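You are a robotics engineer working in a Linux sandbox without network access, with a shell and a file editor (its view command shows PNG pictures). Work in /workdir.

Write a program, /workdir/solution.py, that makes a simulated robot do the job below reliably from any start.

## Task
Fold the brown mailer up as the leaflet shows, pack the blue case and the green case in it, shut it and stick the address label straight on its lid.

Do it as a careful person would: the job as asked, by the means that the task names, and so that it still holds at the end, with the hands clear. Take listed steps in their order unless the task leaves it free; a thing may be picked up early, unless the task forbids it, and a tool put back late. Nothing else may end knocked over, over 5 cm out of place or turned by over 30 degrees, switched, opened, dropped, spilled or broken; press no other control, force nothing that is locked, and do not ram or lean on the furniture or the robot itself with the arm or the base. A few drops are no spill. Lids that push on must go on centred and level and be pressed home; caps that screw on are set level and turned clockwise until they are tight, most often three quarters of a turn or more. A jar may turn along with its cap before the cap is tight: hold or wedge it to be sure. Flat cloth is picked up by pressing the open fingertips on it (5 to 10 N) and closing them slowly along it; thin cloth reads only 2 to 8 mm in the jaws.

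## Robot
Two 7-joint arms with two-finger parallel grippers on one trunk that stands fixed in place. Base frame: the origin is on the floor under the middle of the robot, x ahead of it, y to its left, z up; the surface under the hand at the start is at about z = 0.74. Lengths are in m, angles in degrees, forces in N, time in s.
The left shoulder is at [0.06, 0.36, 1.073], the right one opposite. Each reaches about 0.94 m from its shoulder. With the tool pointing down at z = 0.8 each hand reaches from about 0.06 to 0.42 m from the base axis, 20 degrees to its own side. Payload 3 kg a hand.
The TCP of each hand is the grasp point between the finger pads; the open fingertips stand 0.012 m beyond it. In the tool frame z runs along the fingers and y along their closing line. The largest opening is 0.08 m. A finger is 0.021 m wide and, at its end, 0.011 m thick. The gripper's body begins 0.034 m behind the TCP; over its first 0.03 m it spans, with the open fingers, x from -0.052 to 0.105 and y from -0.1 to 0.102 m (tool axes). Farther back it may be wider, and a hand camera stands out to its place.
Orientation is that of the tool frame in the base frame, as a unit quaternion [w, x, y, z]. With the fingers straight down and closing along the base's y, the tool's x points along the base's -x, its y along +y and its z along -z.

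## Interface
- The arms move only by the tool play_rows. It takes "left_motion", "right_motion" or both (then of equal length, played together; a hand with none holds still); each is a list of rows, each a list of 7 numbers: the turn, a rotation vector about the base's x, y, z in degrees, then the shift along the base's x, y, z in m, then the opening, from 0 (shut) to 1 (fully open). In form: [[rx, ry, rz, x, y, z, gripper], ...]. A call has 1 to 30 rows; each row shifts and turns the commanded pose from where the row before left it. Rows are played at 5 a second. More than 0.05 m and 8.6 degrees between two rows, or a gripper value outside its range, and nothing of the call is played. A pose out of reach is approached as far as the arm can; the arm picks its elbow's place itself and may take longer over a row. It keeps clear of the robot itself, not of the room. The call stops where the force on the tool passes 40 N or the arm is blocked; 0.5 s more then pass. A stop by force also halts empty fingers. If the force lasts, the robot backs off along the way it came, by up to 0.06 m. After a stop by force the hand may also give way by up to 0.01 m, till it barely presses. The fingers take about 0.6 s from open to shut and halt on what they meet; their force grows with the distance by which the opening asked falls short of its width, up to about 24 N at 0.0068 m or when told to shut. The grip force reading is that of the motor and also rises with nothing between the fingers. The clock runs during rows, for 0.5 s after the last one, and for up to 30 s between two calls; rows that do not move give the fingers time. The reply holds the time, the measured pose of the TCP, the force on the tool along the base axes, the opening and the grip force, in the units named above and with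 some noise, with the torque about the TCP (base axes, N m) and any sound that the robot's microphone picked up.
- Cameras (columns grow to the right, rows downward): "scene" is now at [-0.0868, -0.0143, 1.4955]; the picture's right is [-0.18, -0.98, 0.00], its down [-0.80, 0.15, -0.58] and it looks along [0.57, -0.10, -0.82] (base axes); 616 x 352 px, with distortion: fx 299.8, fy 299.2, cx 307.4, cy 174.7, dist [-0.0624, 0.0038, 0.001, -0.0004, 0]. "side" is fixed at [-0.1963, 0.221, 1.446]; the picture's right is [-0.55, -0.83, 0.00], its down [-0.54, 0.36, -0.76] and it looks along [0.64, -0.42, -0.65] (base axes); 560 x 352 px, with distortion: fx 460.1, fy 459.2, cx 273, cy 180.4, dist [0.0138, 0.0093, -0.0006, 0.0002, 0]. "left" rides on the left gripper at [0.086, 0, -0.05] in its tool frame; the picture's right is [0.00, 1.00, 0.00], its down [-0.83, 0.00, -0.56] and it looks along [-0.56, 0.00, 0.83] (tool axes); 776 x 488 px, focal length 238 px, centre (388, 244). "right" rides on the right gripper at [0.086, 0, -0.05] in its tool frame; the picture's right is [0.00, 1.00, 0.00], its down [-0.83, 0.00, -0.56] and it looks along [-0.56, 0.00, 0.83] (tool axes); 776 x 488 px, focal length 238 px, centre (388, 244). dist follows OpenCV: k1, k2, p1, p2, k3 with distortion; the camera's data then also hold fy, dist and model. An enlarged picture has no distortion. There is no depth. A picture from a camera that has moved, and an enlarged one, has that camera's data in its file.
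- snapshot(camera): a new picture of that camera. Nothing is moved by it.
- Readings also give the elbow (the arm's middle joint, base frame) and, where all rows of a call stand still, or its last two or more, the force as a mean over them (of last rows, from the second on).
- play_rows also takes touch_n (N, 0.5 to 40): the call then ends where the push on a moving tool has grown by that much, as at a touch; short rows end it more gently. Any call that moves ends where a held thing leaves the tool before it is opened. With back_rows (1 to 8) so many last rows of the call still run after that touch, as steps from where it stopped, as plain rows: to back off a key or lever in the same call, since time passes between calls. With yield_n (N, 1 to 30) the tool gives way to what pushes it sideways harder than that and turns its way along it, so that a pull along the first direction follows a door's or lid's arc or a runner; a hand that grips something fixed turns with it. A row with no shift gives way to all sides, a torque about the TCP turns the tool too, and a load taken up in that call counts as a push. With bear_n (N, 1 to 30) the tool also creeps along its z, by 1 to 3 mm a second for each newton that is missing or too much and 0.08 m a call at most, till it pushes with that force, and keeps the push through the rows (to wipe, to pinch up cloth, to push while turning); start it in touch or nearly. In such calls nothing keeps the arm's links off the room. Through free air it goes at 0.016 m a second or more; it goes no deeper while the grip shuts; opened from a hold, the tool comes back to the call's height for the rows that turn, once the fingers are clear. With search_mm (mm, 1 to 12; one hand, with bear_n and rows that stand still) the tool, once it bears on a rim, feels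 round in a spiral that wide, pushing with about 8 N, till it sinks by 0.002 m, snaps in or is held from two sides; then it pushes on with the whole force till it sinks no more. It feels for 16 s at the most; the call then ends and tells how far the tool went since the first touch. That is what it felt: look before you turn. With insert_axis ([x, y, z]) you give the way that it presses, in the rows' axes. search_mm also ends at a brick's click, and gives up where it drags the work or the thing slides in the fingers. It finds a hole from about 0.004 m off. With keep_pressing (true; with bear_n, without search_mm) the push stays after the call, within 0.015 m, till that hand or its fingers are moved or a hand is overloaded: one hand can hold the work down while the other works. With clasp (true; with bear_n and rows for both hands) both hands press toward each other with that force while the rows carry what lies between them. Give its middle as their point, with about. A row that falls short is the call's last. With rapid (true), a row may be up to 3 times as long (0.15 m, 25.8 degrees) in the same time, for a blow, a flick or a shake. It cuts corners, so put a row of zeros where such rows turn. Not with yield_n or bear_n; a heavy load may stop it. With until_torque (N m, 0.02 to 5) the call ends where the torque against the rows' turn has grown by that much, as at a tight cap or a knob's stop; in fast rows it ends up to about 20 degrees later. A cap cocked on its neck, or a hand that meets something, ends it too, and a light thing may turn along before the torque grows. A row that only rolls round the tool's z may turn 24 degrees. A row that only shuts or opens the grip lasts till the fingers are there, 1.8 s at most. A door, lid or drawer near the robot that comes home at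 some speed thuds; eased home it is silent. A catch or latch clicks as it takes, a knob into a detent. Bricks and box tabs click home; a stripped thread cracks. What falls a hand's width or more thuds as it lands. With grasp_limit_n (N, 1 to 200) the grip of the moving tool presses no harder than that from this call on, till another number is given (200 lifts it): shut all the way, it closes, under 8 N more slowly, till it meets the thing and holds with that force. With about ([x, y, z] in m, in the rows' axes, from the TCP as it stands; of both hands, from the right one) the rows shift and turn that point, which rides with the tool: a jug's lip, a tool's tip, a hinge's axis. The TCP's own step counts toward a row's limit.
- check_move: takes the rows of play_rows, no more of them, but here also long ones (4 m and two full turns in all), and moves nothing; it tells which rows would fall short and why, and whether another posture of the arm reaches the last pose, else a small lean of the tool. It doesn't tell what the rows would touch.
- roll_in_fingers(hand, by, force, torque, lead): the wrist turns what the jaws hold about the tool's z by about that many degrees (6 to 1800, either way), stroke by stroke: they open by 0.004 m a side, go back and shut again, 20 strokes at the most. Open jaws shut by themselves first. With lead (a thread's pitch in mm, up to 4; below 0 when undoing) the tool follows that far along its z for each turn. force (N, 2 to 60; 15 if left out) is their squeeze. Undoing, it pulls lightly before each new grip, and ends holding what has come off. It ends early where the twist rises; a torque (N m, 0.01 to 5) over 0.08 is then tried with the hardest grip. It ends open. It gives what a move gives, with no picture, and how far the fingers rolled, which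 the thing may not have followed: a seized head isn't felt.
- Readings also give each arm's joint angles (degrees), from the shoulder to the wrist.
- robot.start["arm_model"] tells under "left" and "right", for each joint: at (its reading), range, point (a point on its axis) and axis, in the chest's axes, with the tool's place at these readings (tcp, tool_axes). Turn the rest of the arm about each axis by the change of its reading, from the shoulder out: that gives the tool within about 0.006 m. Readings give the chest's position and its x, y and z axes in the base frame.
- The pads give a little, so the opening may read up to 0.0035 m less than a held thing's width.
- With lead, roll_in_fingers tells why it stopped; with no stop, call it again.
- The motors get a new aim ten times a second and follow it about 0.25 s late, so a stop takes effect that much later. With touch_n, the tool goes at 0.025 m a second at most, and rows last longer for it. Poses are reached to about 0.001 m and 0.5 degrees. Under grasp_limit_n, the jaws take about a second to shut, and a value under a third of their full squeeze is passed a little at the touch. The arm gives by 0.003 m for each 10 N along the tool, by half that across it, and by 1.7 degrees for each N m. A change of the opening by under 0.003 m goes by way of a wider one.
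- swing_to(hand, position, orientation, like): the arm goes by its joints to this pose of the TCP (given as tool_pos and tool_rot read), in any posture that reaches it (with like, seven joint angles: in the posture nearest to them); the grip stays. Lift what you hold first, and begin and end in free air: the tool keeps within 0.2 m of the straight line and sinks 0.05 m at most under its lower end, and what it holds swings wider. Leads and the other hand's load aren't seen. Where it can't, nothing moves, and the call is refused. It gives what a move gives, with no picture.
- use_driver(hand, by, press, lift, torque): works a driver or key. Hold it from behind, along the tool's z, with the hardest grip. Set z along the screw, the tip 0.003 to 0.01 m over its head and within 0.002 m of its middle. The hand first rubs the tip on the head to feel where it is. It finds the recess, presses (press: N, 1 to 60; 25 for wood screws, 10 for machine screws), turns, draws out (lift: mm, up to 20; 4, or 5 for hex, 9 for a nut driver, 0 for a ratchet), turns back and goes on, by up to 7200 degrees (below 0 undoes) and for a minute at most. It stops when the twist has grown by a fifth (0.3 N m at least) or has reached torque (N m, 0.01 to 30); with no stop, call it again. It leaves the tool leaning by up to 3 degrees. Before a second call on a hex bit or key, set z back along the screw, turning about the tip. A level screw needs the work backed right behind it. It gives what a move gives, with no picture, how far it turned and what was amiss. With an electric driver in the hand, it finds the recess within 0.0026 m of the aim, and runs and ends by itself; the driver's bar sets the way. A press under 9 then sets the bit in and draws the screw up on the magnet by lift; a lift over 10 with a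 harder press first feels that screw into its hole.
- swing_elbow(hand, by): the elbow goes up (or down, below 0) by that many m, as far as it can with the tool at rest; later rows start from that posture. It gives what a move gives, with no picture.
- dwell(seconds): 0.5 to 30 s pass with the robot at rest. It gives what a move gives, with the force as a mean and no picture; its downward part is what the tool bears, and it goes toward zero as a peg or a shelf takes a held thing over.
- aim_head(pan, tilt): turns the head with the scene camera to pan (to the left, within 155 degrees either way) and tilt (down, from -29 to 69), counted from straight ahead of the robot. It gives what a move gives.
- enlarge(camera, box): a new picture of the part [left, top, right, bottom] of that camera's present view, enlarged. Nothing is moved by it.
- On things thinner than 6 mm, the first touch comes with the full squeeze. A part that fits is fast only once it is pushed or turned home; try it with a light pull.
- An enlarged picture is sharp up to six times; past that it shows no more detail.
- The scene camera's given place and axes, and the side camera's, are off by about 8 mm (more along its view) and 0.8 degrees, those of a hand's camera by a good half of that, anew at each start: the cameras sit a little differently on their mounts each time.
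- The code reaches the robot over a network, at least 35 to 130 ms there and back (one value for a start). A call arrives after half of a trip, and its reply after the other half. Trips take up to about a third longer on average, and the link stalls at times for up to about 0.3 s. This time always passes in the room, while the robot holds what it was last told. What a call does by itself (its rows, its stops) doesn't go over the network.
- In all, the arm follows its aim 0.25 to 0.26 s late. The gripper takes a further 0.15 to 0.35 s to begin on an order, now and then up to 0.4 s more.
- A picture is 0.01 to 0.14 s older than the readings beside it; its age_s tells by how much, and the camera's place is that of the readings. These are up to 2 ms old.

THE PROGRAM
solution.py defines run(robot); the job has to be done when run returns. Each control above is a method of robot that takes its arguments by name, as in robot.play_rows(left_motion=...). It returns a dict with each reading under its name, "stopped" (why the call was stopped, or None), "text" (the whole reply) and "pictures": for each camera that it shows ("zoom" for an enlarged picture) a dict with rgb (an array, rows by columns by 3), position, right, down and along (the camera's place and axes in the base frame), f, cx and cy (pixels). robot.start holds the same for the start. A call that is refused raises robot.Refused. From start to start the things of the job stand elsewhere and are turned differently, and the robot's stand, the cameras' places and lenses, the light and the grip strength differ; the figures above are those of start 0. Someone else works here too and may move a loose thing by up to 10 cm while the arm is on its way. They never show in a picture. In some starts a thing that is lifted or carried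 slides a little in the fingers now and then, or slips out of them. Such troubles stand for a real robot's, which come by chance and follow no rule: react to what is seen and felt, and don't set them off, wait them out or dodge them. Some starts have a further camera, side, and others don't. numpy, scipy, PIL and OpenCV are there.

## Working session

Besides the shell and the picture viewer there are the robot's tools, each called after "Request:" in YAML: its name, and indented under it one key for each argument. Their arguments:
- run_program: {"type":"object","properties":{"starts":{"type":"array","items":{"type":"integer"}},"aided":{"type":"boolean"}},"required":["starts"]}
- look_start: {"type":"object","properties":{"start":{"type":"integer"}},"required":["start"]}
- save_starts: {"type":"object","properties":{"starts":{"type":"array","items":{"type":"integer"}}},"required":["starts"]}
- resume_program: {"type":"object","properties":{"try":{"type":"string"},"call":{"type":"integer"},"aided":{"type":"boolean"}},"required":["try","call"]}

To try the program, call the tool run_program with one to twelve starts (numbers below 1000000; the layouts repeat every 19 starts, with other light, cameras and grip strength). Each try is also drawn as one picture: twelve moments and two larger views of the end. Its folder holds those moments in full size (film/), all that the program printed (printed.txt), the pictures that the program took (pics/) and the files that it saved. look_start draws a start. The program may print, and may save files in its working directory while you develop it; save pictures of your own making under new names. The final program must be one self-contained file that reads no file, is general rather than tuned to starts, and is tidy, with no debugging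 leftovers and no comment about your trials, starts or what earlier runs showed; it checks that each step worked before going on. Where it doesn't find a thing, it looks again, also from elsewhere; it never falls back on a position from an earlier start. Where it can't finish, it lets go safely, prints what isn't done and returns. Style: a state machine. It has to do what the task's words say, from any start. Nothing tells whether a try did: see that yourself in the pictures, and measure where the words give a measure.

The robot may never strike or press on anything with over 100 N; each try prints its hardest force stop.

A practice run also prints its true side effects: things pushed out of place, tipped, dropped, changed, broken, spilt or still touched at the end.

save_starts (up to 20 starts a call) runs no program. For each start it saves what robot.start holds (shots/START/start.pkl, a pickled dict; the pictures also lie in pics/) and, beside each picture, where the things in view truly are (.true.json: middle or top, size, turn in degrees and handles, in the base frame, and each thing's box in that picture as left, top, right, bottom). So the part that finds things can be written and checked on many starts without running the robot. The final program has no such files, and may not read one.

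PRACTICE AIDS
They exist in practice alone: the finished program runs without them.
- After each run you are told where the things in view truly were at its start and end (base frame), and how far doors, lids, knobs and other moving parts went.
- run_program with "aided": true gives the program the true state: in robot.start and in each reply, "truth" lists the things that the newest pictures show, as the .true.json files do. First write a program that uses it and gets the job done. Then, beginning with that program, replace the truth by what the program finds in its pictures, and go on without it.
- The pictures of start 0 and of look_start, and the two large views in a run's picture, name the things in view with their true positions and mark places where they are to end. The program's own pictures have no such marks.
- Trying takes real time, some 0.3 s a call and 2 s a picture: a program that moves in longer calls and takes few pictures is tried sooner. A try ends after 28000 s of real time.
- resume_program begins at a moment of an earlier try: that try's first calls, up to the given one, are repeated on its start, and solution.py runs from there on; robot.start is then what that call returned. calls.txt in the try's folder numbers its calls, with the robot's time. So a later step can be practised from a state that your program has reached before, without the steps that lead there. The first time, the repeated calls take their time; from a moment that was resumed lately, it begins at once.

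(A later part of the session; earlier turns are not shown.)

Request:
run_program:
  starts: [134,119,117,133,124,125,126,127,128]
  aided: true

```text
start 134: the program ran to its end; ended at 44 s after 22 calls; force stops 0; side effects: order label is still touched; picture: runs/080_start134/film.png
truly, at the start (base frame, m): brown mailer middle [0.569, -0.164, 0.742], turned 41.0 degrees; case middle [0.456, 0.173, 0.748], turned 89.0 degrees; brown mailer inside top [0.566, -0.161, 0.743], turned 41.0 degrees; case middle [0.718, 0.189, 0.748], turned 48.0 degrees; address label middle [0.675, -0.398, 0.815], turned -103.0 degrees; brown mailer right lid wing middle [0.543, 0.008, 0.742], turned to -0.0 degrees (shut 90.0, open 0.0); guide pin middle [0.54, 0.365, 0.792], turned -90.0 degrees; brown mailer right back ear middle [0.597, -0.044, 0.742], turned to -0.0 degrees (shut 90.0, open 0.0); brown mailer left wall top middle [0.459, -0.259, 0.742], turned to -0.0 degrees (shut 90.0, open 0.0); brown mailer left outer wall middle [0.484, -0.238, 0.742], turned to -0.0 degrees (shut 90.0, open 0.0); brown mailer left inner wall middle [0.435, -0.28, 0.742], turned to -0.0 degrees (shut 90.0, open 0.0); guide pin middle [0.49, 0.365, 0.792], turned -90.0 degrees; brown mailer left front ear middle [0.541, -0.285, 0.742], turned to -0.0 degrees (shut 90.0, open 0.0); brown mailer left back ear middle [0.446, -0.174, 0.742], turned to 0.0 degrees (shut 90.0, open 0.0); brown mailer right inner wall middle [0.703, -0.049, 0.742], turned to -0.0 degrees (shut 90.0, open 0.0); brown mailer tuck flap middle [0.428, 0.0, 0.742], turned to 0.0 degrees (shut 90.0, open 0.0)
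truly, at the end (base frame, m): brown mailer middle [0.569, -0.164, 0.742], turned 41.0 degrees; case middle [0.456, 0.173, 0.748], turned 89.0 degrees; brown mailer inside top [0.566, -0.161, 0.743], turned 41.0 degrees; case middle [0.718, 0.189, 0.748], turned 48.0 degrees; address label middle [0.678, -0.357, 0.899], turned -103.0 degrees; label feeder middle [0.724, -0.409, 0.777], turned -103.0 degrees; brown mailer left front ear middle [0.541, -0.285, 0.742], turned to -0.0 degrees (shut 90.0, open 0.0); brown mailer front wall middle [0.617, -0.221, 0.742], turned to -0.0 degrees (shut 90.0, open 0.0); guide pin middle [0.49, 0.365, 0.792], turned -90.0 degrees; guide pin middle [0.54, 0.365, 0.792], turned -90.0 degrees; brown mailer right front ear middle [0.692, -0.155, 0.742], turned to -0.0 degrees (shut 90.0, open 0.0); brown mailer left outer wall middle [0.484, -0.238, 0.742], turned to -0.0 degrees (shut 90.0, open 0.0); pin block middle [0.515, 0.365, 0.752], turned -90.0 degrees; brown mailer left wall top middle [0.459, -0.259, 0.742], turned to -0.0 degrees (shut 90.0, open 0.0); brown mailer left inner wall middle [0.435, -0.28, 0.742], turned to -0.0 degrees (shut 90.0, open 0.0); brown mailer right outer wall middle [0.654, -0.091, 0.742], turned to -0.0 degrees (shut 90.0, open 0.0)
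truly, parts that move: brown mailer right lid wing turns from 90 (shut) to 0 (open) degrees: -0 at the start, -0 to -0 on the way, -0 at the end; brown mailer right back ear turns from 90 (shut) to 0 (open) degrees: -0 at the start, -0 to -0 on the way, -0 at the end; brown mailer left wall top turns from 90 (shut) to 0 (open) degrees: -0 at the start, -0 to -0 on the way, -0 at the end; brown mailer left outer wall turns from 90 (shut) to 0 (open) degrees: -0 at the start, -0 to -0 on the way, -0 at the end; brown mailer left inner wall turns from 90 (shut) to 0 (open) degrees: -0 at the start, -0 to -0 on the way, -0 at the end; brown mailer left front ear turns from 90 (shut) to 0 (open) degrees: -0 at the start, -0 to -0 on the way, -0 at the end; brown mailer left back ear turns from 90 (shut) to 0 (open) degrees: 0 at the start, 0 to 0 on the way, 0 at the end; brown mailer right inner wall turns from 90 (shut) to 0 (open) degrees: -0 at the start, -0 to -0 on the way, -0 at the end
b3 sk0 w0.2 [array([ 3.9, -0.9, 24.6])]

start 119: the program ran to its end; ended at 44 s after 22 calls; force stops 0; side effects: order label is still touched; picture: runs/080_start119/film.png
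truly, at the start (base frame, m): brown mailer middle [0.398, -0.176, 0.741], turned -92.0 degrees; case middle [0.599, 0.186, 0.748], turned -107.0 degrees; brown mailer inside top [0.402, -0.176, 0.743], turned -92.0 degrees; case middle [0.582, 0.045, 0.748], turned 56.0 degrees; address label middle [0.416, -0.479, 0.815], turned -68.0 degrees; label feeder middle [0.463, -0.461, 0.777], turned -68.0 degrees; brown mailer left inner wall middle [0.404, 0.0, 0.741], turned to -0.0 degrees (shut 90.0, open 0.0); brown mailer left wall top middle [0.403, -0.031, 0.741], turned to -0.0 degrees (shut 90.0, open 0.0); brown mailer right inner wall middle [0.392, -0.352, 0.741], turned to -0.0 degrees (shut 90.0, open 0.0); brown mailer left outer wall middle [0.402, -0.064, 0.741], turned to -0.0 degrees (shut 90.0, open 0.0); brown mailer right wall top middle [0.393, -0.321, 0.741], turned to -0.0 degrees (shut 90.0, open 0.0); brown mailer right back ear middle [0.468, -0.278, 0.741], turned to 0.0 degrees (shut 90.0, open 0.0); brown mailer right outer wall middle [0.395, -0.288, 0.741], turned to -0.0 degrees (shut 90.0, open 0.0); brown mailer left back ear middle [0.474, -0.079, 0.741], turned to 0.0 degrees (shut 90.0, open 0.0); brown mailer left front ear middle [0.329, -0.074, 0.741], turned to -0.0 degrees (shut 90.0, open 0.0); brown mailer right lid wing middle [0.542, -0.274, 0.741], turned to 0.0 degrees (shut 90.0, open 0.0)
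truly, at the end (base frame, m): brown mailer middle [0.398, -0.176, 0.741], turned -92.0 degrees; case middle [0.599, 0.186, 0.748], turned -107.0 degrees; brown mailer inside top [0.402, -0.176, 0.743], turned -92.0 degrees; case middle [0.582, 0.045, 0.748], turned 56.0 degrees; address label middle [0.417, -0.438, 0.894], turned -68.0 degrees; label feeder middle [0.463, -0.461, 0.777], turned -68.0 degrees; brown mailer right inner wall middle [0.392, -0.352, 0.741], turned to -0.0 degrees (shut 90.0, open 0.0); brown mailer right wall top middle [0.393, -0.321, 0.741], turned to -0.0 degrees (shut 90.0, open 0.0); guide pin middle [0.44, 0.315, 0.792], turned -90.0 degrees; guide pin middle [0.39, 0.315, 0.792], turned -90.0 degrees; brown mailer right outer wall middle [0.395, -0.288, 0.741], turned to -0.0 degrees (shut 90.0, open 0.0); brown mailer right back ear middle [0.468, -0.278, 0.741], turned to 0.0 degrees (shut 90.0, open 0.0); brown mailer right front ear middle [0.322, -0.273, 0.741], turned to -0.0 degrees (shut 90.0, open 0.0); pin block middle [0.415, 0.315, 0.752], turned -90.0 degrees; brown mailer right lid wing middle [0.542, -0.274, 0.741], turned to 0.0 degrees (shut 90.0, open 0.0); small black plate middle [0.555, 0.325, 0.76], turned -90.0 degrees
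truly, parts that move: brown mailer left inner wall turns from 90 (shut) to 0 (open) degrees: -0 at the start, -0 to -0 on the way, -0 at the end; brown mailer left wall top turns from 90 (shut) to 0 (open) degrees: -0 at the start, -0 to -0 on the way, -0 at the end; brown mailer right inner wall turns from 90 (shut) to 0 (open) degrees: -0 at the start, -0 to -0 on the way, -0 at the end; brown mailer left outer wall turns from 90 (shut) to 0 (open) degrees: -0 at the start, -0 to -0 on the way, -0 at the end; brown mailer right wall top turns from 90 (shut) to 0 (open) degrees: -0 at the start, -0 to -0 on the way, -0 at the end; brown mailer right back ear turns from 90 (shut) to 0 (open) degrees: 0 at the start, 0 to 0 on the way, 0 at the end; brown mailer right outer wall turns from 90 (shut) to 0 (open) degrees: -0 at the start, -0 to -0 on the way, -0 at the end; brown mailer left back ear turns from 90 (shut) to 0 (open) degrees: 0 at the start, 0 to 0 on the way, 0 at the end
b-3 sk10 w0.2 [array([ 4.2, -0.1, 31.2])]

start 117: the program ran to its end; ended at 44 s after 22 calls; force stops 0; side effects: order label is still touched; picture: runs/080_start117/film.png
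truly, at the start (base frame, m): brown mailer middle [0.594, -0.087, 0.742], turned 84.0 degrees; case middle [0.479, 0.205, 0.748], turned 64.0 degrees; brown mailer inside top [0.59, -0.087, 0.743], turned 84.0 degrees; case middle [0.621, 0.231, 0.748], turned -119.0 degrees; address label middle [0.498, -0.437, 0.815], turned -54.0 degrees; small black plate middle [0.555, 0.375, 0.76], turned -90.0 degrees; guide pin middle [0.44, 0.365, 0.792], turned -90.0 degrees; brown mailer right inner wall middle [0.612, 0.088, 0.742], turned to -0.0 degrees (shut 90.0, open 0.0); brown mailer left back ear middle [0.511, -0.179, 0.742], turned to 0.0 degrees (shut 90.0, open 0.0); guide pin middle [0.39, 0.365, 0.792], turned -90.0 degrees; ribbed rest middle [0.555, 0.415, 0.748], turned -90.0 degrees; brown mailer left wall top middle [0.579, -0.232, 0.742], turned to -0.0 degrees (shut 90.0, open 0.0); brown mailer left outer wall middle [0.583, -0.199, 0.742], turned to -0.0 degrees (shut 90.0, open 0.0); brown mailer left inner wall middle [0.576, -0.263, 0.742], turned to -0.0 degrees (shut 90.0, open 0.0); brown mailer left lid wing middle [0.438, -0.165, 0.742], turned to -0.0 degrees (shut 90.0, open 0.0); brown mailer right wall top middle [0.609, 0.057, 0.742], turned to -0.0 degrees (shut 90.0, open 0.0)
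truly, at the end (base frame, m): brown mailer middle [0.594, -0.087, 0.742], turned 84.0 degrees; case middle [0.479, 0.205, 0.748], turned 64.0 degrees; brown mailer inside top [0.59, -0.087, 0.743], turned 84.0 degrees; case middle [0.621, 0.231, 0.748], turned -119.0 degrees; address label middle [0.501, -0.394, 0.902], turned -54.0 degrees; label feeder middle [0.538, -0.407, 0.777], turned -54.0 degrees; guide pin middle [0.44, 0.365, 0.792], turned -90.0 degrees; guide pin middle [0.39, 0.365, 0.792], turned -90.0 degrees; brown mailer left inner wall middle [0.576, -0.263, 0.742], turned to -0.0 degrees (shut 90.0, open 0.0); brown mailer left wall top middle [0.579, -0.232, 0.742], turned to -0.0 degrees (shut 90.0, open 0.0); pin block middle [0.415, 0.365, 0.752], turned -90.0 degrees; brown mailer left outer wall middle [0.583, -0.199, 0.742], turned to -0.0 degrees (shut 90.0, open 0.0); brown mailer left back ear middle [0.511, -0.179, 0.742], turned to 0.0 degrees (shut 90.0, open 0.0); small black plate middle [0.555, 0.375, 0.76], turned -90.0 degrees; brown mailer left lid wing middle [0.438, -0.165, 0.742], turned to -0.0 degrees (shut 90.0, open 0.0); small black plate middle [0.555, 0.455, 0.76], turned -90.0 degrees
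truly, parts that move: brown mailer right inner wall turns from 90 (shut) to 0 (open) degrees: -0 at the start, -0 to -0 on the way, -0 at the end; brown mailer left back ear turns from 90 (shut) to 0 (open) degrees: 0 at the start, 0 to 0 on the way, 0 at the end; brown mailer left wall top turns from 90 (shut) to 0 (open) degrees: -0 at the start, -0 to -0 on the way, -0 at the end; brown mailer left outer wall turns from 90 (shut) to 0 (open) degrees: -0 at the start, -0 to -0 on the way, -0 at the end; brown mailer left inner wall turns from 90 (shut) to 0 (open) degrees: -0 at the start, -0 to -0 on the way, -0 at the end; brown mailer left lid wing turns from 90 (shut) to 0 (open) degrees: -0 at the start, -0 to -0 on the way, -0 at the end; brown mailer right wall top turns from 90 (shut) to 0 (open) degrees: -0 at the start, -0 to -0 on the way, -0 at the end; brown mailer left front ear turns from 90 (shut) to 0 (open) degrees: -0 at the start, -0 to -0 on the way, -0 at the end
b3 sk20 w0.5 [array([ 5.4,  0.9, 21.9])]

start 133: the program ran to its end; ended at 43 s after 22 calls; force stops 0; side effects: order label is still touched; picture: runs/080_start133/film.png
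truly, at the start (base frame, m): brown mailer middle [0.468, -0.281, 0.742], turned 6.0 degrees; case middle [0.357, 0.013, 0.748], turned -111.0 degrees; brown mailer inside top [0.467, -0.277, 0.743], turned 6.0 degrees; case middle [0.529, 0.172, 0.748], turned -144.0 degrees; address label middle [0.456, -0.49, 0.815], turned -77.0 degrees; label feeder middle [0.505, -0.479, 0.777], turned -77.0 degrees; brown mailer left front ear middle [0.377, -0.365, 0.742], turned to -0.0 degrees (shut 90.0, open 0.0); brown mailer tuck flap middle [0.443, -0.066, 0.742], turned to 0.0 degrees (shut 90.0, open 0.0); brown mailer right lid wing middle [0.543, -0.125, 0.742], turned to -0.0 degrees (shut 90.0, open 0.0); brown mailer left outer wall middle [0.356, -0.294, 0.742], turned to -0.0 degrees (shut 90.0, open 0.0); brown mailer front wall middle [0.476, -0.355, 0.742], turned to -0.0 degrees (shut 90.0, open 0.0); brown mailer left wall top middle [0.324, -0.297, 0.742], turned to -0.0 degrees (shut 90.0, open 0.0); brown mailer left inner wall middle [0.292, -0.301, 0.742], turned to -0.0 degrees (shut 90.0, open 0.0); leaflet middle [0.768, -0.067, 0.873], turned -79.0 degrees; brown mailer lid middle [0.451, -0.135, 0.742], turned to -0.0 degrees (shut 90.0, open 0.0); brown mailer left back ear middle [0.361, -0.22, 0.742], turned to 0.0 degrees (shut 90.0, open 0.0)
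truly, at the end (base frame, m): brown mailer middle [0.468, -0.281, 0.742], turned 6.0 degrees; case middle [0.357, 0.013, 0.748], turned -111.0 degrees; brown mailer inside top [0.467, -0.277, 0.743], turned 6.0 degrees; case middle [0.529, 0.172, 0.748], turned -144.0 degrees; address label middle [0.471, -0.449, 0.916], turned -78.0 degrees; label feeder middle [0.505, -0.479, 0.777], turned -77.0 degrees; brown mailer front wall middle [0.476, -0.355, 0.742], turned to -0.0 degrees (shut 90.0, open 0.0); brown mailer left front ear middle [0.377, -0.365, 0.742], turned to -0.0 degrees (shut 90.0, open 0.0); guide pin middle [0.39, 0.315, 0.792], turned -90.0 degrees; brown mailer right front ear middle [0.575, -0.342, 0.742], turned to -0.0 degrees (shut 90.0, open 0.0); guide pin middle [0.34, 0.315, 0.792], turned -90.0 degrees; brown mailer left outer wall middle [0.356, -0.294, 0.742], turned to -0.0 degrees (shut 90.0, open 0.0); brown mailer left wall top middle [0.324, -0.297, 0.742], turned to -0.0 degrees (shut 90.0, open 0.0); small black plate middle [0.505, 0.325, 0.76], turned -90.0 degrees; pin block middle [0.365, 0.315, 0.752], turned -90.0 degrees; small black plate middle [0.505, 0.405, 0.76], turned -90.0 degrees
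truly, parts that move: brown mailer left front ear turns from 90 (shut) to 0 (open) degrees: -0 at the start, -0 to -0 on the way, -0 at the end; brown mailer tuck flap turns from 90 (shut) to 0 (open) degrees: 0 at the start, 0 to 0 on the way, 0 at the end; brown mailer right lid wing turns from 90 (shut) to 0 (open) degrees: -0 at the start, -0 to -0 on the way, -0 at the end; brown mailer left outer wall turns from 90 (shut) to 0 (open) degrees: -0 at the start, -0 to -0 on the way, -0 at the end; brown mailer front wall turns from 90 (shut) to 0 (open) degrees: -0 at the start, -0 to -0 on the way, -0 at the end; brown mailer left wall top turns from 90 (shut) to 0 (open) degrees: -0 at the start, -0 to -0 on the way, -0 at the end; brown mailer left inner wall turns from 90 (shut) to 0 (open) degrees: -0 at the start, -0 to -0 on the way, -0 at the end; brown mailer lid turns from 90 (shut) to 0 (open) degrees: -0 at the start, -0 to -0 on the way, -0 at the end
b0 sk20 w0.5 [array([ 0.4, 18.4, 16.5])]

start 124: the program ran to its end; ended at 43 s after 22 calls; force stops 0; side effects: order label is still touched; picture: runs/080_start124/film.png
truly, at the start (base frame, m): brown mailer middle [0.541, -0.098, 0.742], turned -105.0 degrees; case middle [0.68, 0.104, 0.748], turned 70.0 degrees; brown mailer inside top [0.544, -0.099, 0.743], turned -105.0 degrees; case middle [0.767, 0.227, 0.748], turned -29.0 degrees; address label middle [0.64, -0.358, 0.815], turned -119.0 degrees; label feeder middle [0.684, -0.382, 0.777], turned -119.0 degrees; brown mailer right inner wall middle [0.494, -0.268, 0.742], turned to -0.0 degrees (shut 90.0, open 0.0); brown mailer right back ear middle [0.585, -0.213, 0.742], turned to -0.0 degrees (shut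 90.0, open 0.0); brown mailer right wall top middle [0.502, -0.238, 0.742], turned to -0.0 degrees (shut 90.0, open 0.0); brown mailer right lid wing middle [0.658, -0.226, 0.742], turned to -0.0 degrees (shut 90.0, open 0.0); brown mailer right outer wall middle [0.511, -0.207, 0.742], turned to -0.0 degrees (shut 90.0, open 0.0); brown mailer right front ear middle [0.444, -0.175, 0.742], turned to -0.0 degrees (shut 90.0, open 0.0); brown mailer back wall middle [0.613, -0.118, 0.742], turned to -0.1 degrees (shut 90.0, open 0.0); brown mailer lid middle [0.683, -0.137, 0.742], turned to -0.0 degrees (shut 90.0, open 0.0); guide pin middle [0.54, 0.365, 0.792], turned -90.0 degrees; guide pin middle [0.49, 0.365, 0.792], turned -90.0 degrees
truly, at the end (base frame, m): brown mailer middle [0.541, -0.098, 0.742], turned -105.0 degrees; case middle [0.68, 0.104, 0.748], turned 70.0 degrees; brown mailer inside top [0.544, -0.099, 0.743], turned -105.0 degrees; case middle [0.767, 0.227, 0.748], turned -29.0 degrees; address label middle [0.644, -0.321, 0.898], turned -119.0 degrees; label feeder middle [0.684, -0.382, 0.777], turned -119.0 degrees; brown mailer right lid wing middle [0.658, -0.226, 0.742], turned to -0.0 degrees (shut 90.0, open 0.0); brown mailer right back ear middle [0.585, -0.213, 0.742], turned to -0.0 degrees (shut 90.0, open 0.0); brown mailer right inner wall middle [0.494, -0.268, 0.742], turned to -0.0 degrees (shut 90.0, open 0.0); brown mailer right wall top middle [0.502, -0.238, 0.742], turned to -0.0 degrees (shut 90.0, open 0.0); guide pin middle [0.49, 0.365, 0.792], turned -90.0 degrees; brown mailer right outer wall middle [0.511, -0.207, 0.742], turned to -0.0 degrees (shut 90.0, open 0.0); guide pin middle [0.54, 0.365, 0.792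], turned -90.0 degrees; brown mailer lid middle [0.683, -0.137, 0.742], turned to -0.0 degrees (shut 90.0, open 0.0); brown mailer tuck flap middle [0.749, -0.155, 0.742], turned to 0.0 degrees (shut 90.0, open 0.0); brown mailer back wall middle [0.613, -0.118, 0.742], turned to -0.1 degrees (shut 90.0, open 0.0)
truly, parts that move: brown mailer right inner wall turns from 90 (shut) to 0 (open) degrees: -0 at the start, -0 to -0 on the way, -0 at the end; brown mailer right back ear turns from 90 (shut) to 0 (open) degrees: -0 at the start, -0 to -0 on the way, -0 at the end; brown mailer right wall top turns from 90 (shut) to 0 (open) degrees: -0 at the start, -0 to -0 on the way, -0 at the end; brown mailer right lid wing turns from 90 (shut) to 0 (open) degrees: -0 at the start, -0 to -0 on the way, -0 at the end; brown mailer right outer wall turns from 90 (shut) to 0 (open) degrees: -0 at the start, -0 to -0 on the way, -0 at the end; brown mailer right front ear turns from 90 (shut) to 0 (open) degrees: -0 at the start, -0 to -0 on the way, -0 at the end; brown mailer back wall turns from 90 (shut) to 0 (open) degrees: -0.1 at the start, -0.1 to -0.1 on the way, -0.1 at the end; brown mailer lid turns from 90 (shut) to 0 (open) degrees: -0 at the start, -0 to -0 on the way, -0 at the end
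b3 sk0 w0.3 [array([-1.9, -0.9, 26.7])]

start 125: the program ran to its end; ended at 43 s after 22 calls; force stops 0; side effects: order label is still touched; picture: runs/080_start125/film.png
truly, at the start (base frame, m): brown mailer middle [0.574, -0.162, 0.742], turned -42.0 degrees; case middle [0.522, 0.213, 0.748], turned -62.0 degrees; brown mailer inside top [0.577, -0.159, 0.743], turned -42.0 degrees; case middle [0.684, 0.152, 0.748], turned 144.0 degrees; address label middle [0.561, -0.443, 0.815], turned -69.0 degrees; brown mailer tuck flap middle [0.718, 0.0, 0.742], turned to 0.0 degrees (shut 90.0, open 0.0); brown mailer left lid wing middle [0.602, 0.01, 0.742], turned to -0.0 degrees (shut 90.0, open 0.0); brown mailer lid middle [0.672, -0.052, 0.742], turned to -0.0 degrees (shut 90.0, open 0.0); label feeder middle [0.608, -0.425, 0.777], turned -69.0 degrees; brown mailer front wall middle [0.525, -0.217, 0.742], turned to -0.0 degrees (shut 90.0, open 0.0); brown mailer left back ear middle [0.548, -0.041, 0.742], turned to 0.0 degrees (shut 90.0, open 0.0); brown mailer left front ear middle [0.451, -0.15, 0.742], turned to -0.0 degrees (shut 90.0, open 0.0); brown mailer back wall middle [0.624, -0.106, 0.742], turned to -0.1 degrees (shut 90.0, open 0.0); brown mailer right front ear middle [0.6, -0.282, 0.742], turned to -0.0 degrees (shut 90.0, open 0.0); brown mailer right lid wing middle [0.741, -0.113, 0.742], turned to -0.0 degrees (shut 90.0, open 0.0); guide pin middle [0.54, 0.365, 0.792], turned -90.0 degrees
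truly, at the end (base frame, m): brown mailer middle [0.574, -0.162, 0.742], turned -42.0 degrees; case middle [0.522, 0.213, 0.748], turned -62.0 degrees; brown mailer inside top [0.577, -0.159, 0.743], turned -42.0 degrees; case middle [0.684, 0.152, 0.748], turned 144.0 degrees; address label middle [0.565, -0.401, 0.895], turned -69.0 degrees; label feeder middle [0.608, -0.425, 0.777], turned -69.0 degrees; brown mailer right front ear middle [0.6, -0.282, 0.742], turned to -0.0 degrees (shut 90.0, open 0.0); guide pin middle [0.49, 0.365, 0.792], turned -90.0 degrees; guide pin middle [0.54, 0.365, 0.792], turned -90.0 degrees; brown mailer front wall middle [0.525, -0.217, 0.742], turned to -0.0 degrees (shut 90.0, open 0.0); brown mailer right wall top middle [0.682, -0.258, 0.742], turned to -0.0 degrees (shut 90.0, open 0.0); brown mailer right outer wall middle [0.658, -0.236, 0.742], turned to -0.0 degrees (shut 90.0, open 0.0); brown mailer right inner wall middle [0.706, -0.279, 0.742], turned to -0.0 degrees (shut 90.0, open 0.0); pin block middle [0.515, 0.365, 0.752], turned -90.0 degrees; brown mailer left front ear middle [0.451, -0.15, 0.742], turned to -0.0 degrees (shut 90.0, open 0.0); brown mailer right back ear middle [0.697, -0.173, 0.742], turned to -0.0 degrees (shut 90.0, open 0.0)
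truly, parts that move: brown mailer tuck flap turns from 90 (shut) to 0 (open) degrees: 0 at the start, 0 to 0 on the way, 0 at the end; brown mailer left lid wing turns from 90 (shut) to 0 (open) degrees: -0 at the start, -0 to -0 on the way, -0 at the end; brown mailer lid turns from 90 (shut) to 0 (open) degrees: -0 at the start, -0 to -0 on the way, -0 at the end; brown mailer front wall turns from 90 (shut) to 0 (open) degrees: -0 at the start, -0 to -0 on the way, -0 at the end; brown mailer left back ear turns from 90 (shut) to 0 (open) degrees: 0 at the start, 0 to 0 on the way, 0 at the end; brown mailer left front ear turns from 90 (shut) to 0 (open) degrees: -0 at the start, -0 to -0 on the way, -0 at the end; brown mailer back wall turns from 90 (shut) to 0 (open) degrees: -0.1 at the start, -0.1 to -0.1 on the way, -0.1 at the end; brown mailer right front ear turns from 90 (shut) to 0 (open) degrees: -0 at the start, -0 to -0 on the way, -0 at the end
b-3 sk10 w0.4 [array([ 3.1, -0.9, 29.4])]

start 126: the program ran to its end; ended at 43 s after 22 calls; force stops 0; side effects: order label is still touched; picture: runs/080_start126/film.png
truly, at the start (base frame, m): brown mailer middle [0.627, -0.158, 0.742], turned -30.0 degrees; case middle [0.696, 0.238, 0.748], turned -43.0 degrees; brown mailer inside top [0.629, -0.155, 0.743], turned -30.0 degrees; case middle [0.522, 0.068, 0.748], turned -137.0 degrees; address label middle [0.625, -0.434, 0.815], turned -60.0 degrees; label feeder middle [0.668, -0.409, 0.777], turned -60.0 degrees; brown mailer front wall middle [0.59, -0.222, 0.742], turned to -0.0 degrees (shut 90.0, open 0.0); brown mailer right front ear middle [0.676, -0.272, 0.742], turned to -0.0 degrees (shut 90.0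, open 0.0); brown mailer left front ear middle [0.504, -0.171, 0.742], turned to -0.0 degrees (shut 90.0, open 0.0); brown mailer right outer wall middle [0.724, -0.215, 0.742], turned to -0.0 degrees (shut 90.0, open 0.0); brown mailer left outer wall middle [0.53, -0.101, 0.742], turned to -0.0 degrees (shut 90.0, open 0.0); brown mailer right wall top middle [0.752, -0.232, 0.742], turned to -0.0 degrees (shut 90.0, open 0.0); brown mailer left wall top middle [0.502, -0.085, 0.742], turned to -0.0 degrees (shut 90.0, open 0.0); brown mailer right inner wall middle [0.779, -0.248, 0.742], turned to -0.0 degrees (shut 90.0, open 0.0); guide pin middle [0.54, 0.365, 0.792], turned -90.0 degrees; brown mailer back wall middle [0.665, -0.094, 0.742], turned to -0.1 degrees (shut 90.0, open 0.0)
truly, at the end (base frame, m): brown mailer middle [0.627, -0.158, 0.742], turned -30.0 degrees; case middle [0.696, 0.238, 0.748], turned -43.0 degrees; brown mailer inside top [0.629, -0.155, 0.743], turned -30.0 degrees; case middle [0.522, 0.068, 0.748], turned -137.0 degrees; address label middle [0.628, -0.392, 0.9], turned -61.0 degrees; label feeder middle [0.668, -0.409, 0.777], turned -60.0 degrees; brown mailer right front ear middle [0.676, -0.272, 0.742], turned to -0.0 degrees (shut 90.0, open 0.0); guide pin middle [0.49, 0.365, 0.792], turned -90.0 degrees; brown mailer front wall middle [0.59, -0.222, 0.742], turned to -0.0 degrees (shut 90.0, open 0.0); guide pin middle [0.54, 0.365, 0.792], turned -90.0 degrees; brown mailer right outer wall middle [0.724, -0.215, 0.742], turned to -0.0 degrees (shut 90.0, open 0.0); brown mailer right wall top middle [0.752, -0.232, 0.742], turned to -0.0 degrees (shut 90.0, open 0.0); pin block middle [0.515, 0.365, 0.752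], turned -90.0 degrees; brown mailer right inner wall middle [0.779, -0.248, 0.742], turned to -0.0 degrees (shut 90.0, open 0.0); brown mailer left front ear middle [0.504, -0.171, 0.742], turned to -0.0 degrees (shut 90.0, open 0.0); brown mailer right back ear middle [0.75, -0.146, 0.742], turned to -0.0 degrees (shut 90.0, open 0.0)
truly, parts that move: brown mailer front wall turns from 90 (shut) to 0 (open) degrees: -0 at the start, -0 to -0 on the way, -0 at the end; brown mailer right front ear turns from 90 (shut) to 0 (open) degrees: -0 at the start, -0 to -0 on the way, -0 at the end; brown mailer left front ear turns from 90 (shut) to 0 (open) degrees: -0 at the start, -0 to -0 on the way, -0 at the end; brown mailer right outer wall turns from 90 (shut) to 0 (open) degrees: -0 at the start, -0 to -0 on the way, -0 at the end; brown mailer left outer wall turns from 90 (shut) to 0 (open) degrees: -0 at the start, -0 to -0 on the way, -0 at the end; brown mailer right wall top turns from 90 (shut) to 0 (open) degrees: -0 at the start, -0 to -0 on the way, -0 at the end; brown mailer left wall top turns from 90 (shut) to 0 (open) degrees: -0 at the start, -0 to -0 on the way, -0 at the end; brown mailer right inner wall turns from 90 (shut) to 0 (open) degrees: -0 at the start, -0 to -0 on the way, -0 at the end
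b0 sk20 w0.7 [array([ 5.4, -0.2, 25.4])]

start 127: the program ran to its end; ended at 42 s after 22 calls; force stops 0; side effects: order label is still touched; picture: runs/080_start127/film.png
truly, at the start (base frame, m): brown mailer middle [0.671, -0.094, 0.742], turned 155.0 degrees; case middle [0.522, 0.176, 0.748], turned 105.0 degrees; brown mailer inside top [0.669, -0.097, 0.743], turned 155.0 degrees; case middle [0.772, 0.157, 0.748], turned -65.0 degrees; address label middle [0.661, -0.47, 0.815], turned -90.0 degrees; brown mailer right lid wing middle [0.525, -0.188, 0.742], turned to -0.0 degrees (shut 90.0, open 0.0); brown mailer right back ear middle [0.55, -0.118, 0.742], turned to -0.0 degrees (shut 90.0, open 0.0); guide pin middle [0.59, 0.315, 0.792], turned -90.0 degrees; brown mailer tuck flap middle [0.58, -0.29, 0.742], turned to 0.0 degrees (shut 90.0, open 0.0); brown mailer lid middle [0.609, -0.228, 0.742], turned to -0.0 degrees (shut 90.0, open 0.0); guide pin middle [0.54, 0.315, 0.792], turned -90.0 degrees; brown mailer back wall middle [0.64, -0.161, 0.742], turned to -0.1 degrees (shut 90.0, open 0.0); brown mailer right outer wall middle [0.569, -0.046, 0.742], turned to -0.0 degrees (shut 90.0, open 0.0); brown mailer right wall top middle [0.54, -0.033, 0.742], turned to -0.0 degrees (shut 90.0, open 0.0); pin block middle [0.565, 0.315, 0.752], turned -90.0 degrees; brown mailer right inner wall middle [0.511, -0.02, 0.742], turned to -0.0 degrees (shut 90.0, open 0.0)
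truly, at the end (base frame, m): brown mailer middle [0.671, -0.094, 0.742], turned 155.0 degrees; case middle [0.522, 0.176, 0.748], turned 105.0 degrees; brown mailer inside top [0.669, -0.097, 0.743], turned 155.0 degrees; case middle [0.772, 0.157, 0.748], turned -65.0 degrees; address label middle [0.662, -0.43, 0.893], turned -90.0 degrees; label feeder middle [0.711, -0.47, 0.777], turned -90.0 degrees; brown mailer tuck flap middle [0.58, -0.29, 0.742], turned to 0.0 degrees (shut 90.0, open 0.0); brown mailer left lid wing middle [0.693, -0.266, 0.742], turned to -0.0 degrees (shut 90.0, open 0.0); guide pin middle [0.54, 0.315, 0.792], turned -90.0 degrees; brown mailer lid middle [0.609, -0.228, 0.742], turned to -0.0 degrees (shut 90.0, open 0.0); guide pin middle [0.59, 0.315, 0.792], turned -90.0 degrees; brown mailer left back ear middle [0.731, -0.202, 0.742], turned to 0.0 degrees (shut 90.0, open 0.0); pin block middle [0.565, 0.315, 0.752], turned -90.0 degrees; brown mailer back wall middle [0.64, -0.161, 0.742], turned to -0.1 degrees (shut 90.0, open 0.0); brown mailer right lid wing middle [0.525, -0.188, 0.742], turned to -0.0 degrees (shut 90.0, open 0.0); nest tray middle [0.565, 0.49, 0.757], turned -90.0 degrees
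truly, parts that move: brown mailer right lid wing turns from 90 (shut) to 0 (open) degrees: -0 at the start, -0 to -0 on the way, -0 at the end; brown mailer right back ear turns from 90 (shut) to 0 (open) degrees: -0 at the start, -0 to -0 on the way, -0 at the end; brown mailer tuck flap turns from 90 (shut) to 0 (open) degrees: 0 at the start, 0 to 0 on the way, 0 at the end; brown mailer lid turns from 90 (shut) to 0 (open) degrees: -0 at the start, -0 to -0 on the way, -0 at the end; brown mailer back wall turns from 90 (shut) to 0 (open) degrees: -0.1 at the start, -0.1 to -0.1 on the way, -0.1 at the end; brown mailer right outer wall turns from 90 (shut) to 0 (open) degrees: -0 at the start, -0 to -0 on the way, -0 at the end; brown mailer right wall top turns from 90 (shut) to 0 (open) degrees: -0 at the start, -0 to -0 on the way, -0 at the end; brown mailer right inner wall turns from 90 (shut) to 0 (open) degrees: -0 at the start, -0 to -0 on the way, -0 at the end
b-3 sk0 w0.3 [array([ 0.1, -0.3, 32.7])]

start 128: the program ran to its end; ended at 43 s after 22 calls; force stops 0; side effects: none; picture: runs/080_start128/film.png
truly, at the start (base frame, m): brown mailer middle [0.484, -0.229, 0.742], turned -41.0 degrees; case middle [0.378, 0.09, 0.748], turned -46.0 degrees; brown mailer inside top [0.486, -0.226, 0.743], turned -41.0 degrees; case middle [0.495, 0.079, 0.748], turned -124.0 degrees; address label middle [0.551, -0.466, 0.815], turned -80.0 degrees; leaflet middle [0.781, -0.055, 0.873], turned -76.0 degrees; brown mailer tuck flap middle [0.627, -0.067, 0.742], turned to -0.0 degrees (shut 90.0, open 0.0); brown mailer front wall middle [0.434, -0.285, 0.742], turned to -0.0 degrees (shut 90.0, open 0.0); brown mailer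 right front ear middle [0.51, -0.35, 0.742], turned to -0.0 degrees (shut 90.0, open 0.0); brown mailer left front ear middle [0.361, -0.218, 0.742], turned to 0.0 degrees (shut 90.0, open 0.0); brown mailer lid middle [0.581, -0.119, 0.742], turned to 0.0 degrees (shut 90.0, open 0.0); brown mailer right outer wall middle [0.568, -0.304, 0.742], turned to 0.1 degrees (shut 90.0, open 0.0); brown mailer left lid wing middle [0.511, -0.058, 0.742], turned to 0.2 degrees (shut 90.0, open 0.0); brown mailer left outer wall middle [0.399, -0.155, 0.742], turned to 0.0 degrees (shut 90.0, open 0.0); brown mailer right wall top middle [0.592, -0.325, 0.742], turned to 0.0 degrees (shut 90.0, open 0.0); brown mailer right lid wing middle [0.65, -0.181, 0.742], turned to -0.0 degrees (shut 90.0, open 0.0)
truly, at the end (base frame, m): brown mailer middle [0.484, -0.229, 0.742], turned -41.0 degrees; case middle [0.378, 0.09, 0.748], turned -46.0 degrees; brown mailer inside top [0.486, -0.226, 0.743], turned -41.0 degrees; case middle [0.495, 0.079, 0.748], turned -124.0 degrees; address label middle [0.578, -0.46, 0.816], turned -78.0 degrees; label feeder middle [0.601, -0.457, 0.777], turned -80.0 degrees; brown mailer right front ear middle [0.51, -0.35, 0.742], turned to -0.0 degrees (shut 90.0, open 0.0); brown mailer right inner wall middle [0.616, -0.346, 0.742], turned to 0.0 degrees (shut 90.0, open 0.0); brown mailer right wall top middle [0.592, -0.325, 0.742], turned to 0.0 degrees (shut 90.0, open 0.0); brown mailer right outer wall middle [0.568, -0.304, 0.742], turned to 0.1 degrees (shut 90.0, open 0.0); guide pin middle [0.39, 0.315, 0.792], turned -90.0 degrees; guide pin middle [0.34, 0.315, 0.792], turned -90.0 degrees; brown mailer front wall middle [0.434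, -0.285, 0.742], turned to -0.0 degrees (shut 90.0, open 0.0); brown mailer right back ear middle [0.606, -0.241, 0.742], turned to -0.0 degrees (shut 90.0, open 0.0); small black plate middle [0.505, 0.325, 0.76], turned -90.0 degrees; pin block middle [0.365, 0.315, 0.752], turned -90.0 degrees
truly, parts that move: brown mailer tuck flap turns from 90 (shut) to 0 (open) degrees: -0 at the start, -0 to -0 on the way, -0 at the end; brown mailer front wall turns from 90 (shut) to 0 (open) degrees: -0 at the start, -0 to -0 on the way, -0 at the end; brown mailer right front ear turns from 90 (shut) to 0 (open) degrees: -0 at the start, -0 to -0 on the way, -0 at the end; brown mailer left front ear turns from 90 (shut) to 0 (open) degrees: 0 at the start, 0 to 0 on the way, 0 at the end; brown mailer lid turns from 90 (shut) to 0 (open) degrees: 0 at the start, 0 to 0 on the way, 0 at the end; brown mailer right outer wall turns from 90 (shut) to 0 (open) degrees: 0.1 at the start, 0.1 to 0.1 on the way, 0.1 at the end; brown mailer left lid wing turns from 90 (shut) to 0 (open) degrees: 0.2 at the start, 0.2 to 0.2 on the way, 0.2 at the end; brown mailer left outer wall turns from 90 (shut) to 0 (open) degrees: 0 at the start, 0 to 0 on the way, 0 at the end
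b3 sk0 w0.0 [array([-34.6, -30. , 102.9])]
```

```bash
cd /workdir/runs; for s in 128 133 126; do grep -v "^PRINT" 080_start$s/log.txt | cut -c1-200 | tail -14; ls 080_start$s/pics | tail -3; done; python - <<'EOF'
import cv2,glob,numpy as np
ims=[]
for s in (128,133,126):
    F=sorted(glob.glob(f'080_start{s}/pics/*right.png'))
    ims.append(np.hstack([cv2.resize(cv2.imread(f),(660,415)) for f in F[-2:]]+[cv2.resize(cv2.imread(sorted(glob.glob(f'080_start{s}/film/*'))[-3]),(660,415))]))
cv2.imwrite('/tmp/m.png',np.vstack(ims))
EOF
ls 080_start128/film
```

```text
3 t5 go_up:1060<rise:1063 R p[422 -323 267.6] F[-1  0  1] w80.0
4 t7 swing_in_parts:247<swing_into:239 R p[429 -341 283.3] F[-1  1  0] w80.0 q[ -7 -28  10 154   6  54 -47]
   survey 0 #7 m0.84/0.74/0.92 cpu7.9 @482 -231 -41.3  TRUE e[-0.8 -2.8 -0.3] mat [ 272. -566.]
   find_label 1 #9 m0.95 cpu1.1 () [ 549.8 -465.9] -80.0 err [-1.2  0.1] -0.0 z75 tilt0
10 t23 go_up:1060<rise:1063 R p[243 -61 283.3] F[1 1 0] w59.8
11 t26 swing_in_parts:247<swing_into:239 R p[375 33 154.8] F[-1  0  1] w59.8 q[ -9   6   2 145  90   8 -14]
   find_label 2 #13 m0.94 cpu1.1 () [ 553.4 -466.8] -80.0 err [ 2.4 -0.8] 0.0 z75 tilt0
14 t28 take_label:1608<tweak:2185 R p[374 37 120.4] F[-1  0 -2] w59.8
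   find_label 3 #16 m0.93 cpu1.1 () [ 553.  -467.1] -80.2 err [ 2.  -1.1] -0.2 z75 tilt0
17 t32 take_label:1610<tweak:2185 R p[375 51 80.6] F[0 1 1] w59.8
18 t35 take_label:1611<tweak:2185 R p[372 62 103.1] F[-1  0  0] w59.8
19 t39 take_label:1612<tweak:2185 R p[374 42 91.9] F[ 0  0 -1] w0.0
20 t42 take_label:1617<tweak:2185 R p[374 49 153.1] F[-1  0  0] w0.0
21 t43 take_label:1618<tweak:2185 R p[336 54 180.2] F[ 1 -1 -1] w0.0
020_zoom.png
028_right.json
028_right.png
3 t5 go_up:1060<rise:1063 R p[364 -426 302.2] F[0 0 0] w80.1
4 t6 swing_in_parts:247<swing_into:239 R p[430 -340 282.1] F[0 0 0] w80.1 q[ -7 -28  10 154   6  54 -47]
   survey 0 #7 m0.89/0.56/0.90 cpu8.6 @467 -281 6.2  mat [ 272. -566.]
   find_label 1 #9 m0.95 cpu1.0 () [ 455.5 -489.8] -77.6 err [-0.5  0.2] -0.6 z75 tilt0
10 t22 go_up:1060<rise:1063 R p[242 -60 282.0] F[0 0 0] w59.8
11 t26 swing_in_parts:247<swing_into:239 R p[382 -66 152.2] F[0 0 0] w59.8 q[ 94  38 -90 160 128  21 -27]
   find_label 2 #13 m0.91 cpu1.3 () [ 456.3 -488.5] -78.1 err [0.3 1.5] -1.1 z75 tilt0
14 t28 take_label:1608<tweak:2185 R p[380 -66 116.6] F[ 0 -1  1] w59.8
   find_label 3 #16 m0.85 cpu1.2 () [ 457.7 -489. ] -78.3 err [1.7 1. ] -1.3 z75 tilt0
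17 t32 take_label:1610<tweak:2185 R p[388 -49 79.5] F[0 0 1] w59.8
18 t35 take_label:1611<tweak:2185 R p[387 -36 103.0] F[0 0 0] w59.8
19 t39 take_label:1612<tweak:2185 R p[391 -60 91.2] F[0 0 2] w0.5
20 t42 take_label:1617<tweak:2185 R p[390 -49 149.2] F[-1  0 -1] w0.5
21 t43 take_label:1618<tweak:2185 R p[351 -48 180.3] F[0 0 0] w0.5
020_zoom.png
028_right.json
028_right.png
3 t4 go_up:1060<rise:1063 R p[548 -319 249.6] F[ 0 -2  0] w80.0
4 t7 swing_in_parts:247<swing_into:239 R p[430 -340 282.0] F[ 0 -1  0] w80.0 q[ -7 -28  10 154   6  54 -46]
   survey 0 #7 m0.77/0.71/0.91 cpu9.1 @629 -154 -29.8  TRUE e[-0.8  4.7  0.2] mat [ 424. -510.]
   find_label 1 #9 m0.89 cpu1.1 () [ 630.9 -427.6] -59.2 err [5.9 6.4] 0.8 z75 tilt0
10 t22 go_up:1060<rise:1063 R p[298 -76 281.9] F[0 0 0] w59.9
11 t26 swing_in_parts:247<swing_into:239 R p[390 93 153.6] F[-1  0 -1] w59.9 q[ 20  18 -19 128 125   0 -56]
   find_label 2 #13 m0.93 cpu1.1 () [ 627.1 -434.2] -59.5 err [ 2.1 -0.2] 0.5 z75 tilt0
14 t28 take_label:1608<tweak:2185 R p[399 88 117.4] F[0 0 0] w59.9
   find_label 3 #16 m0.91 cpu1.1 () [ 627.7 -433.9] -59.3 err [2.7 0.1] 0.7 z75 tilt0
17 t31 take_label:1610<tweak:2185 R p[399 107 80.8] F[1 0 0] w59.9
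18 t34 take_label:1611<tweak:2185 R p[395 117 102.2] F[0 1 0] w59.9
19 t39 take_label:1612<tweak:2185 R p[404 100 90.4] F[0 1 1] w1.5
20 t42 take_label:1617<tweak:2185 R p[400 107 150.0] F[ 0  0 -1] w0.7
21 t43 take_label:1618<tweak:2185 R p[360 107 182.4] F[ 0  0 -1] w0.7
020_zoom.png
028_right.json
028_right.png
00_0s.png
01_7s.png
02_7s.png
03_7s.png
04_16s.png
05_23s.png
06_23s.png
07_28s.png
08_35s.png
09_42s.png
10_42s.png
11_43s.png
```

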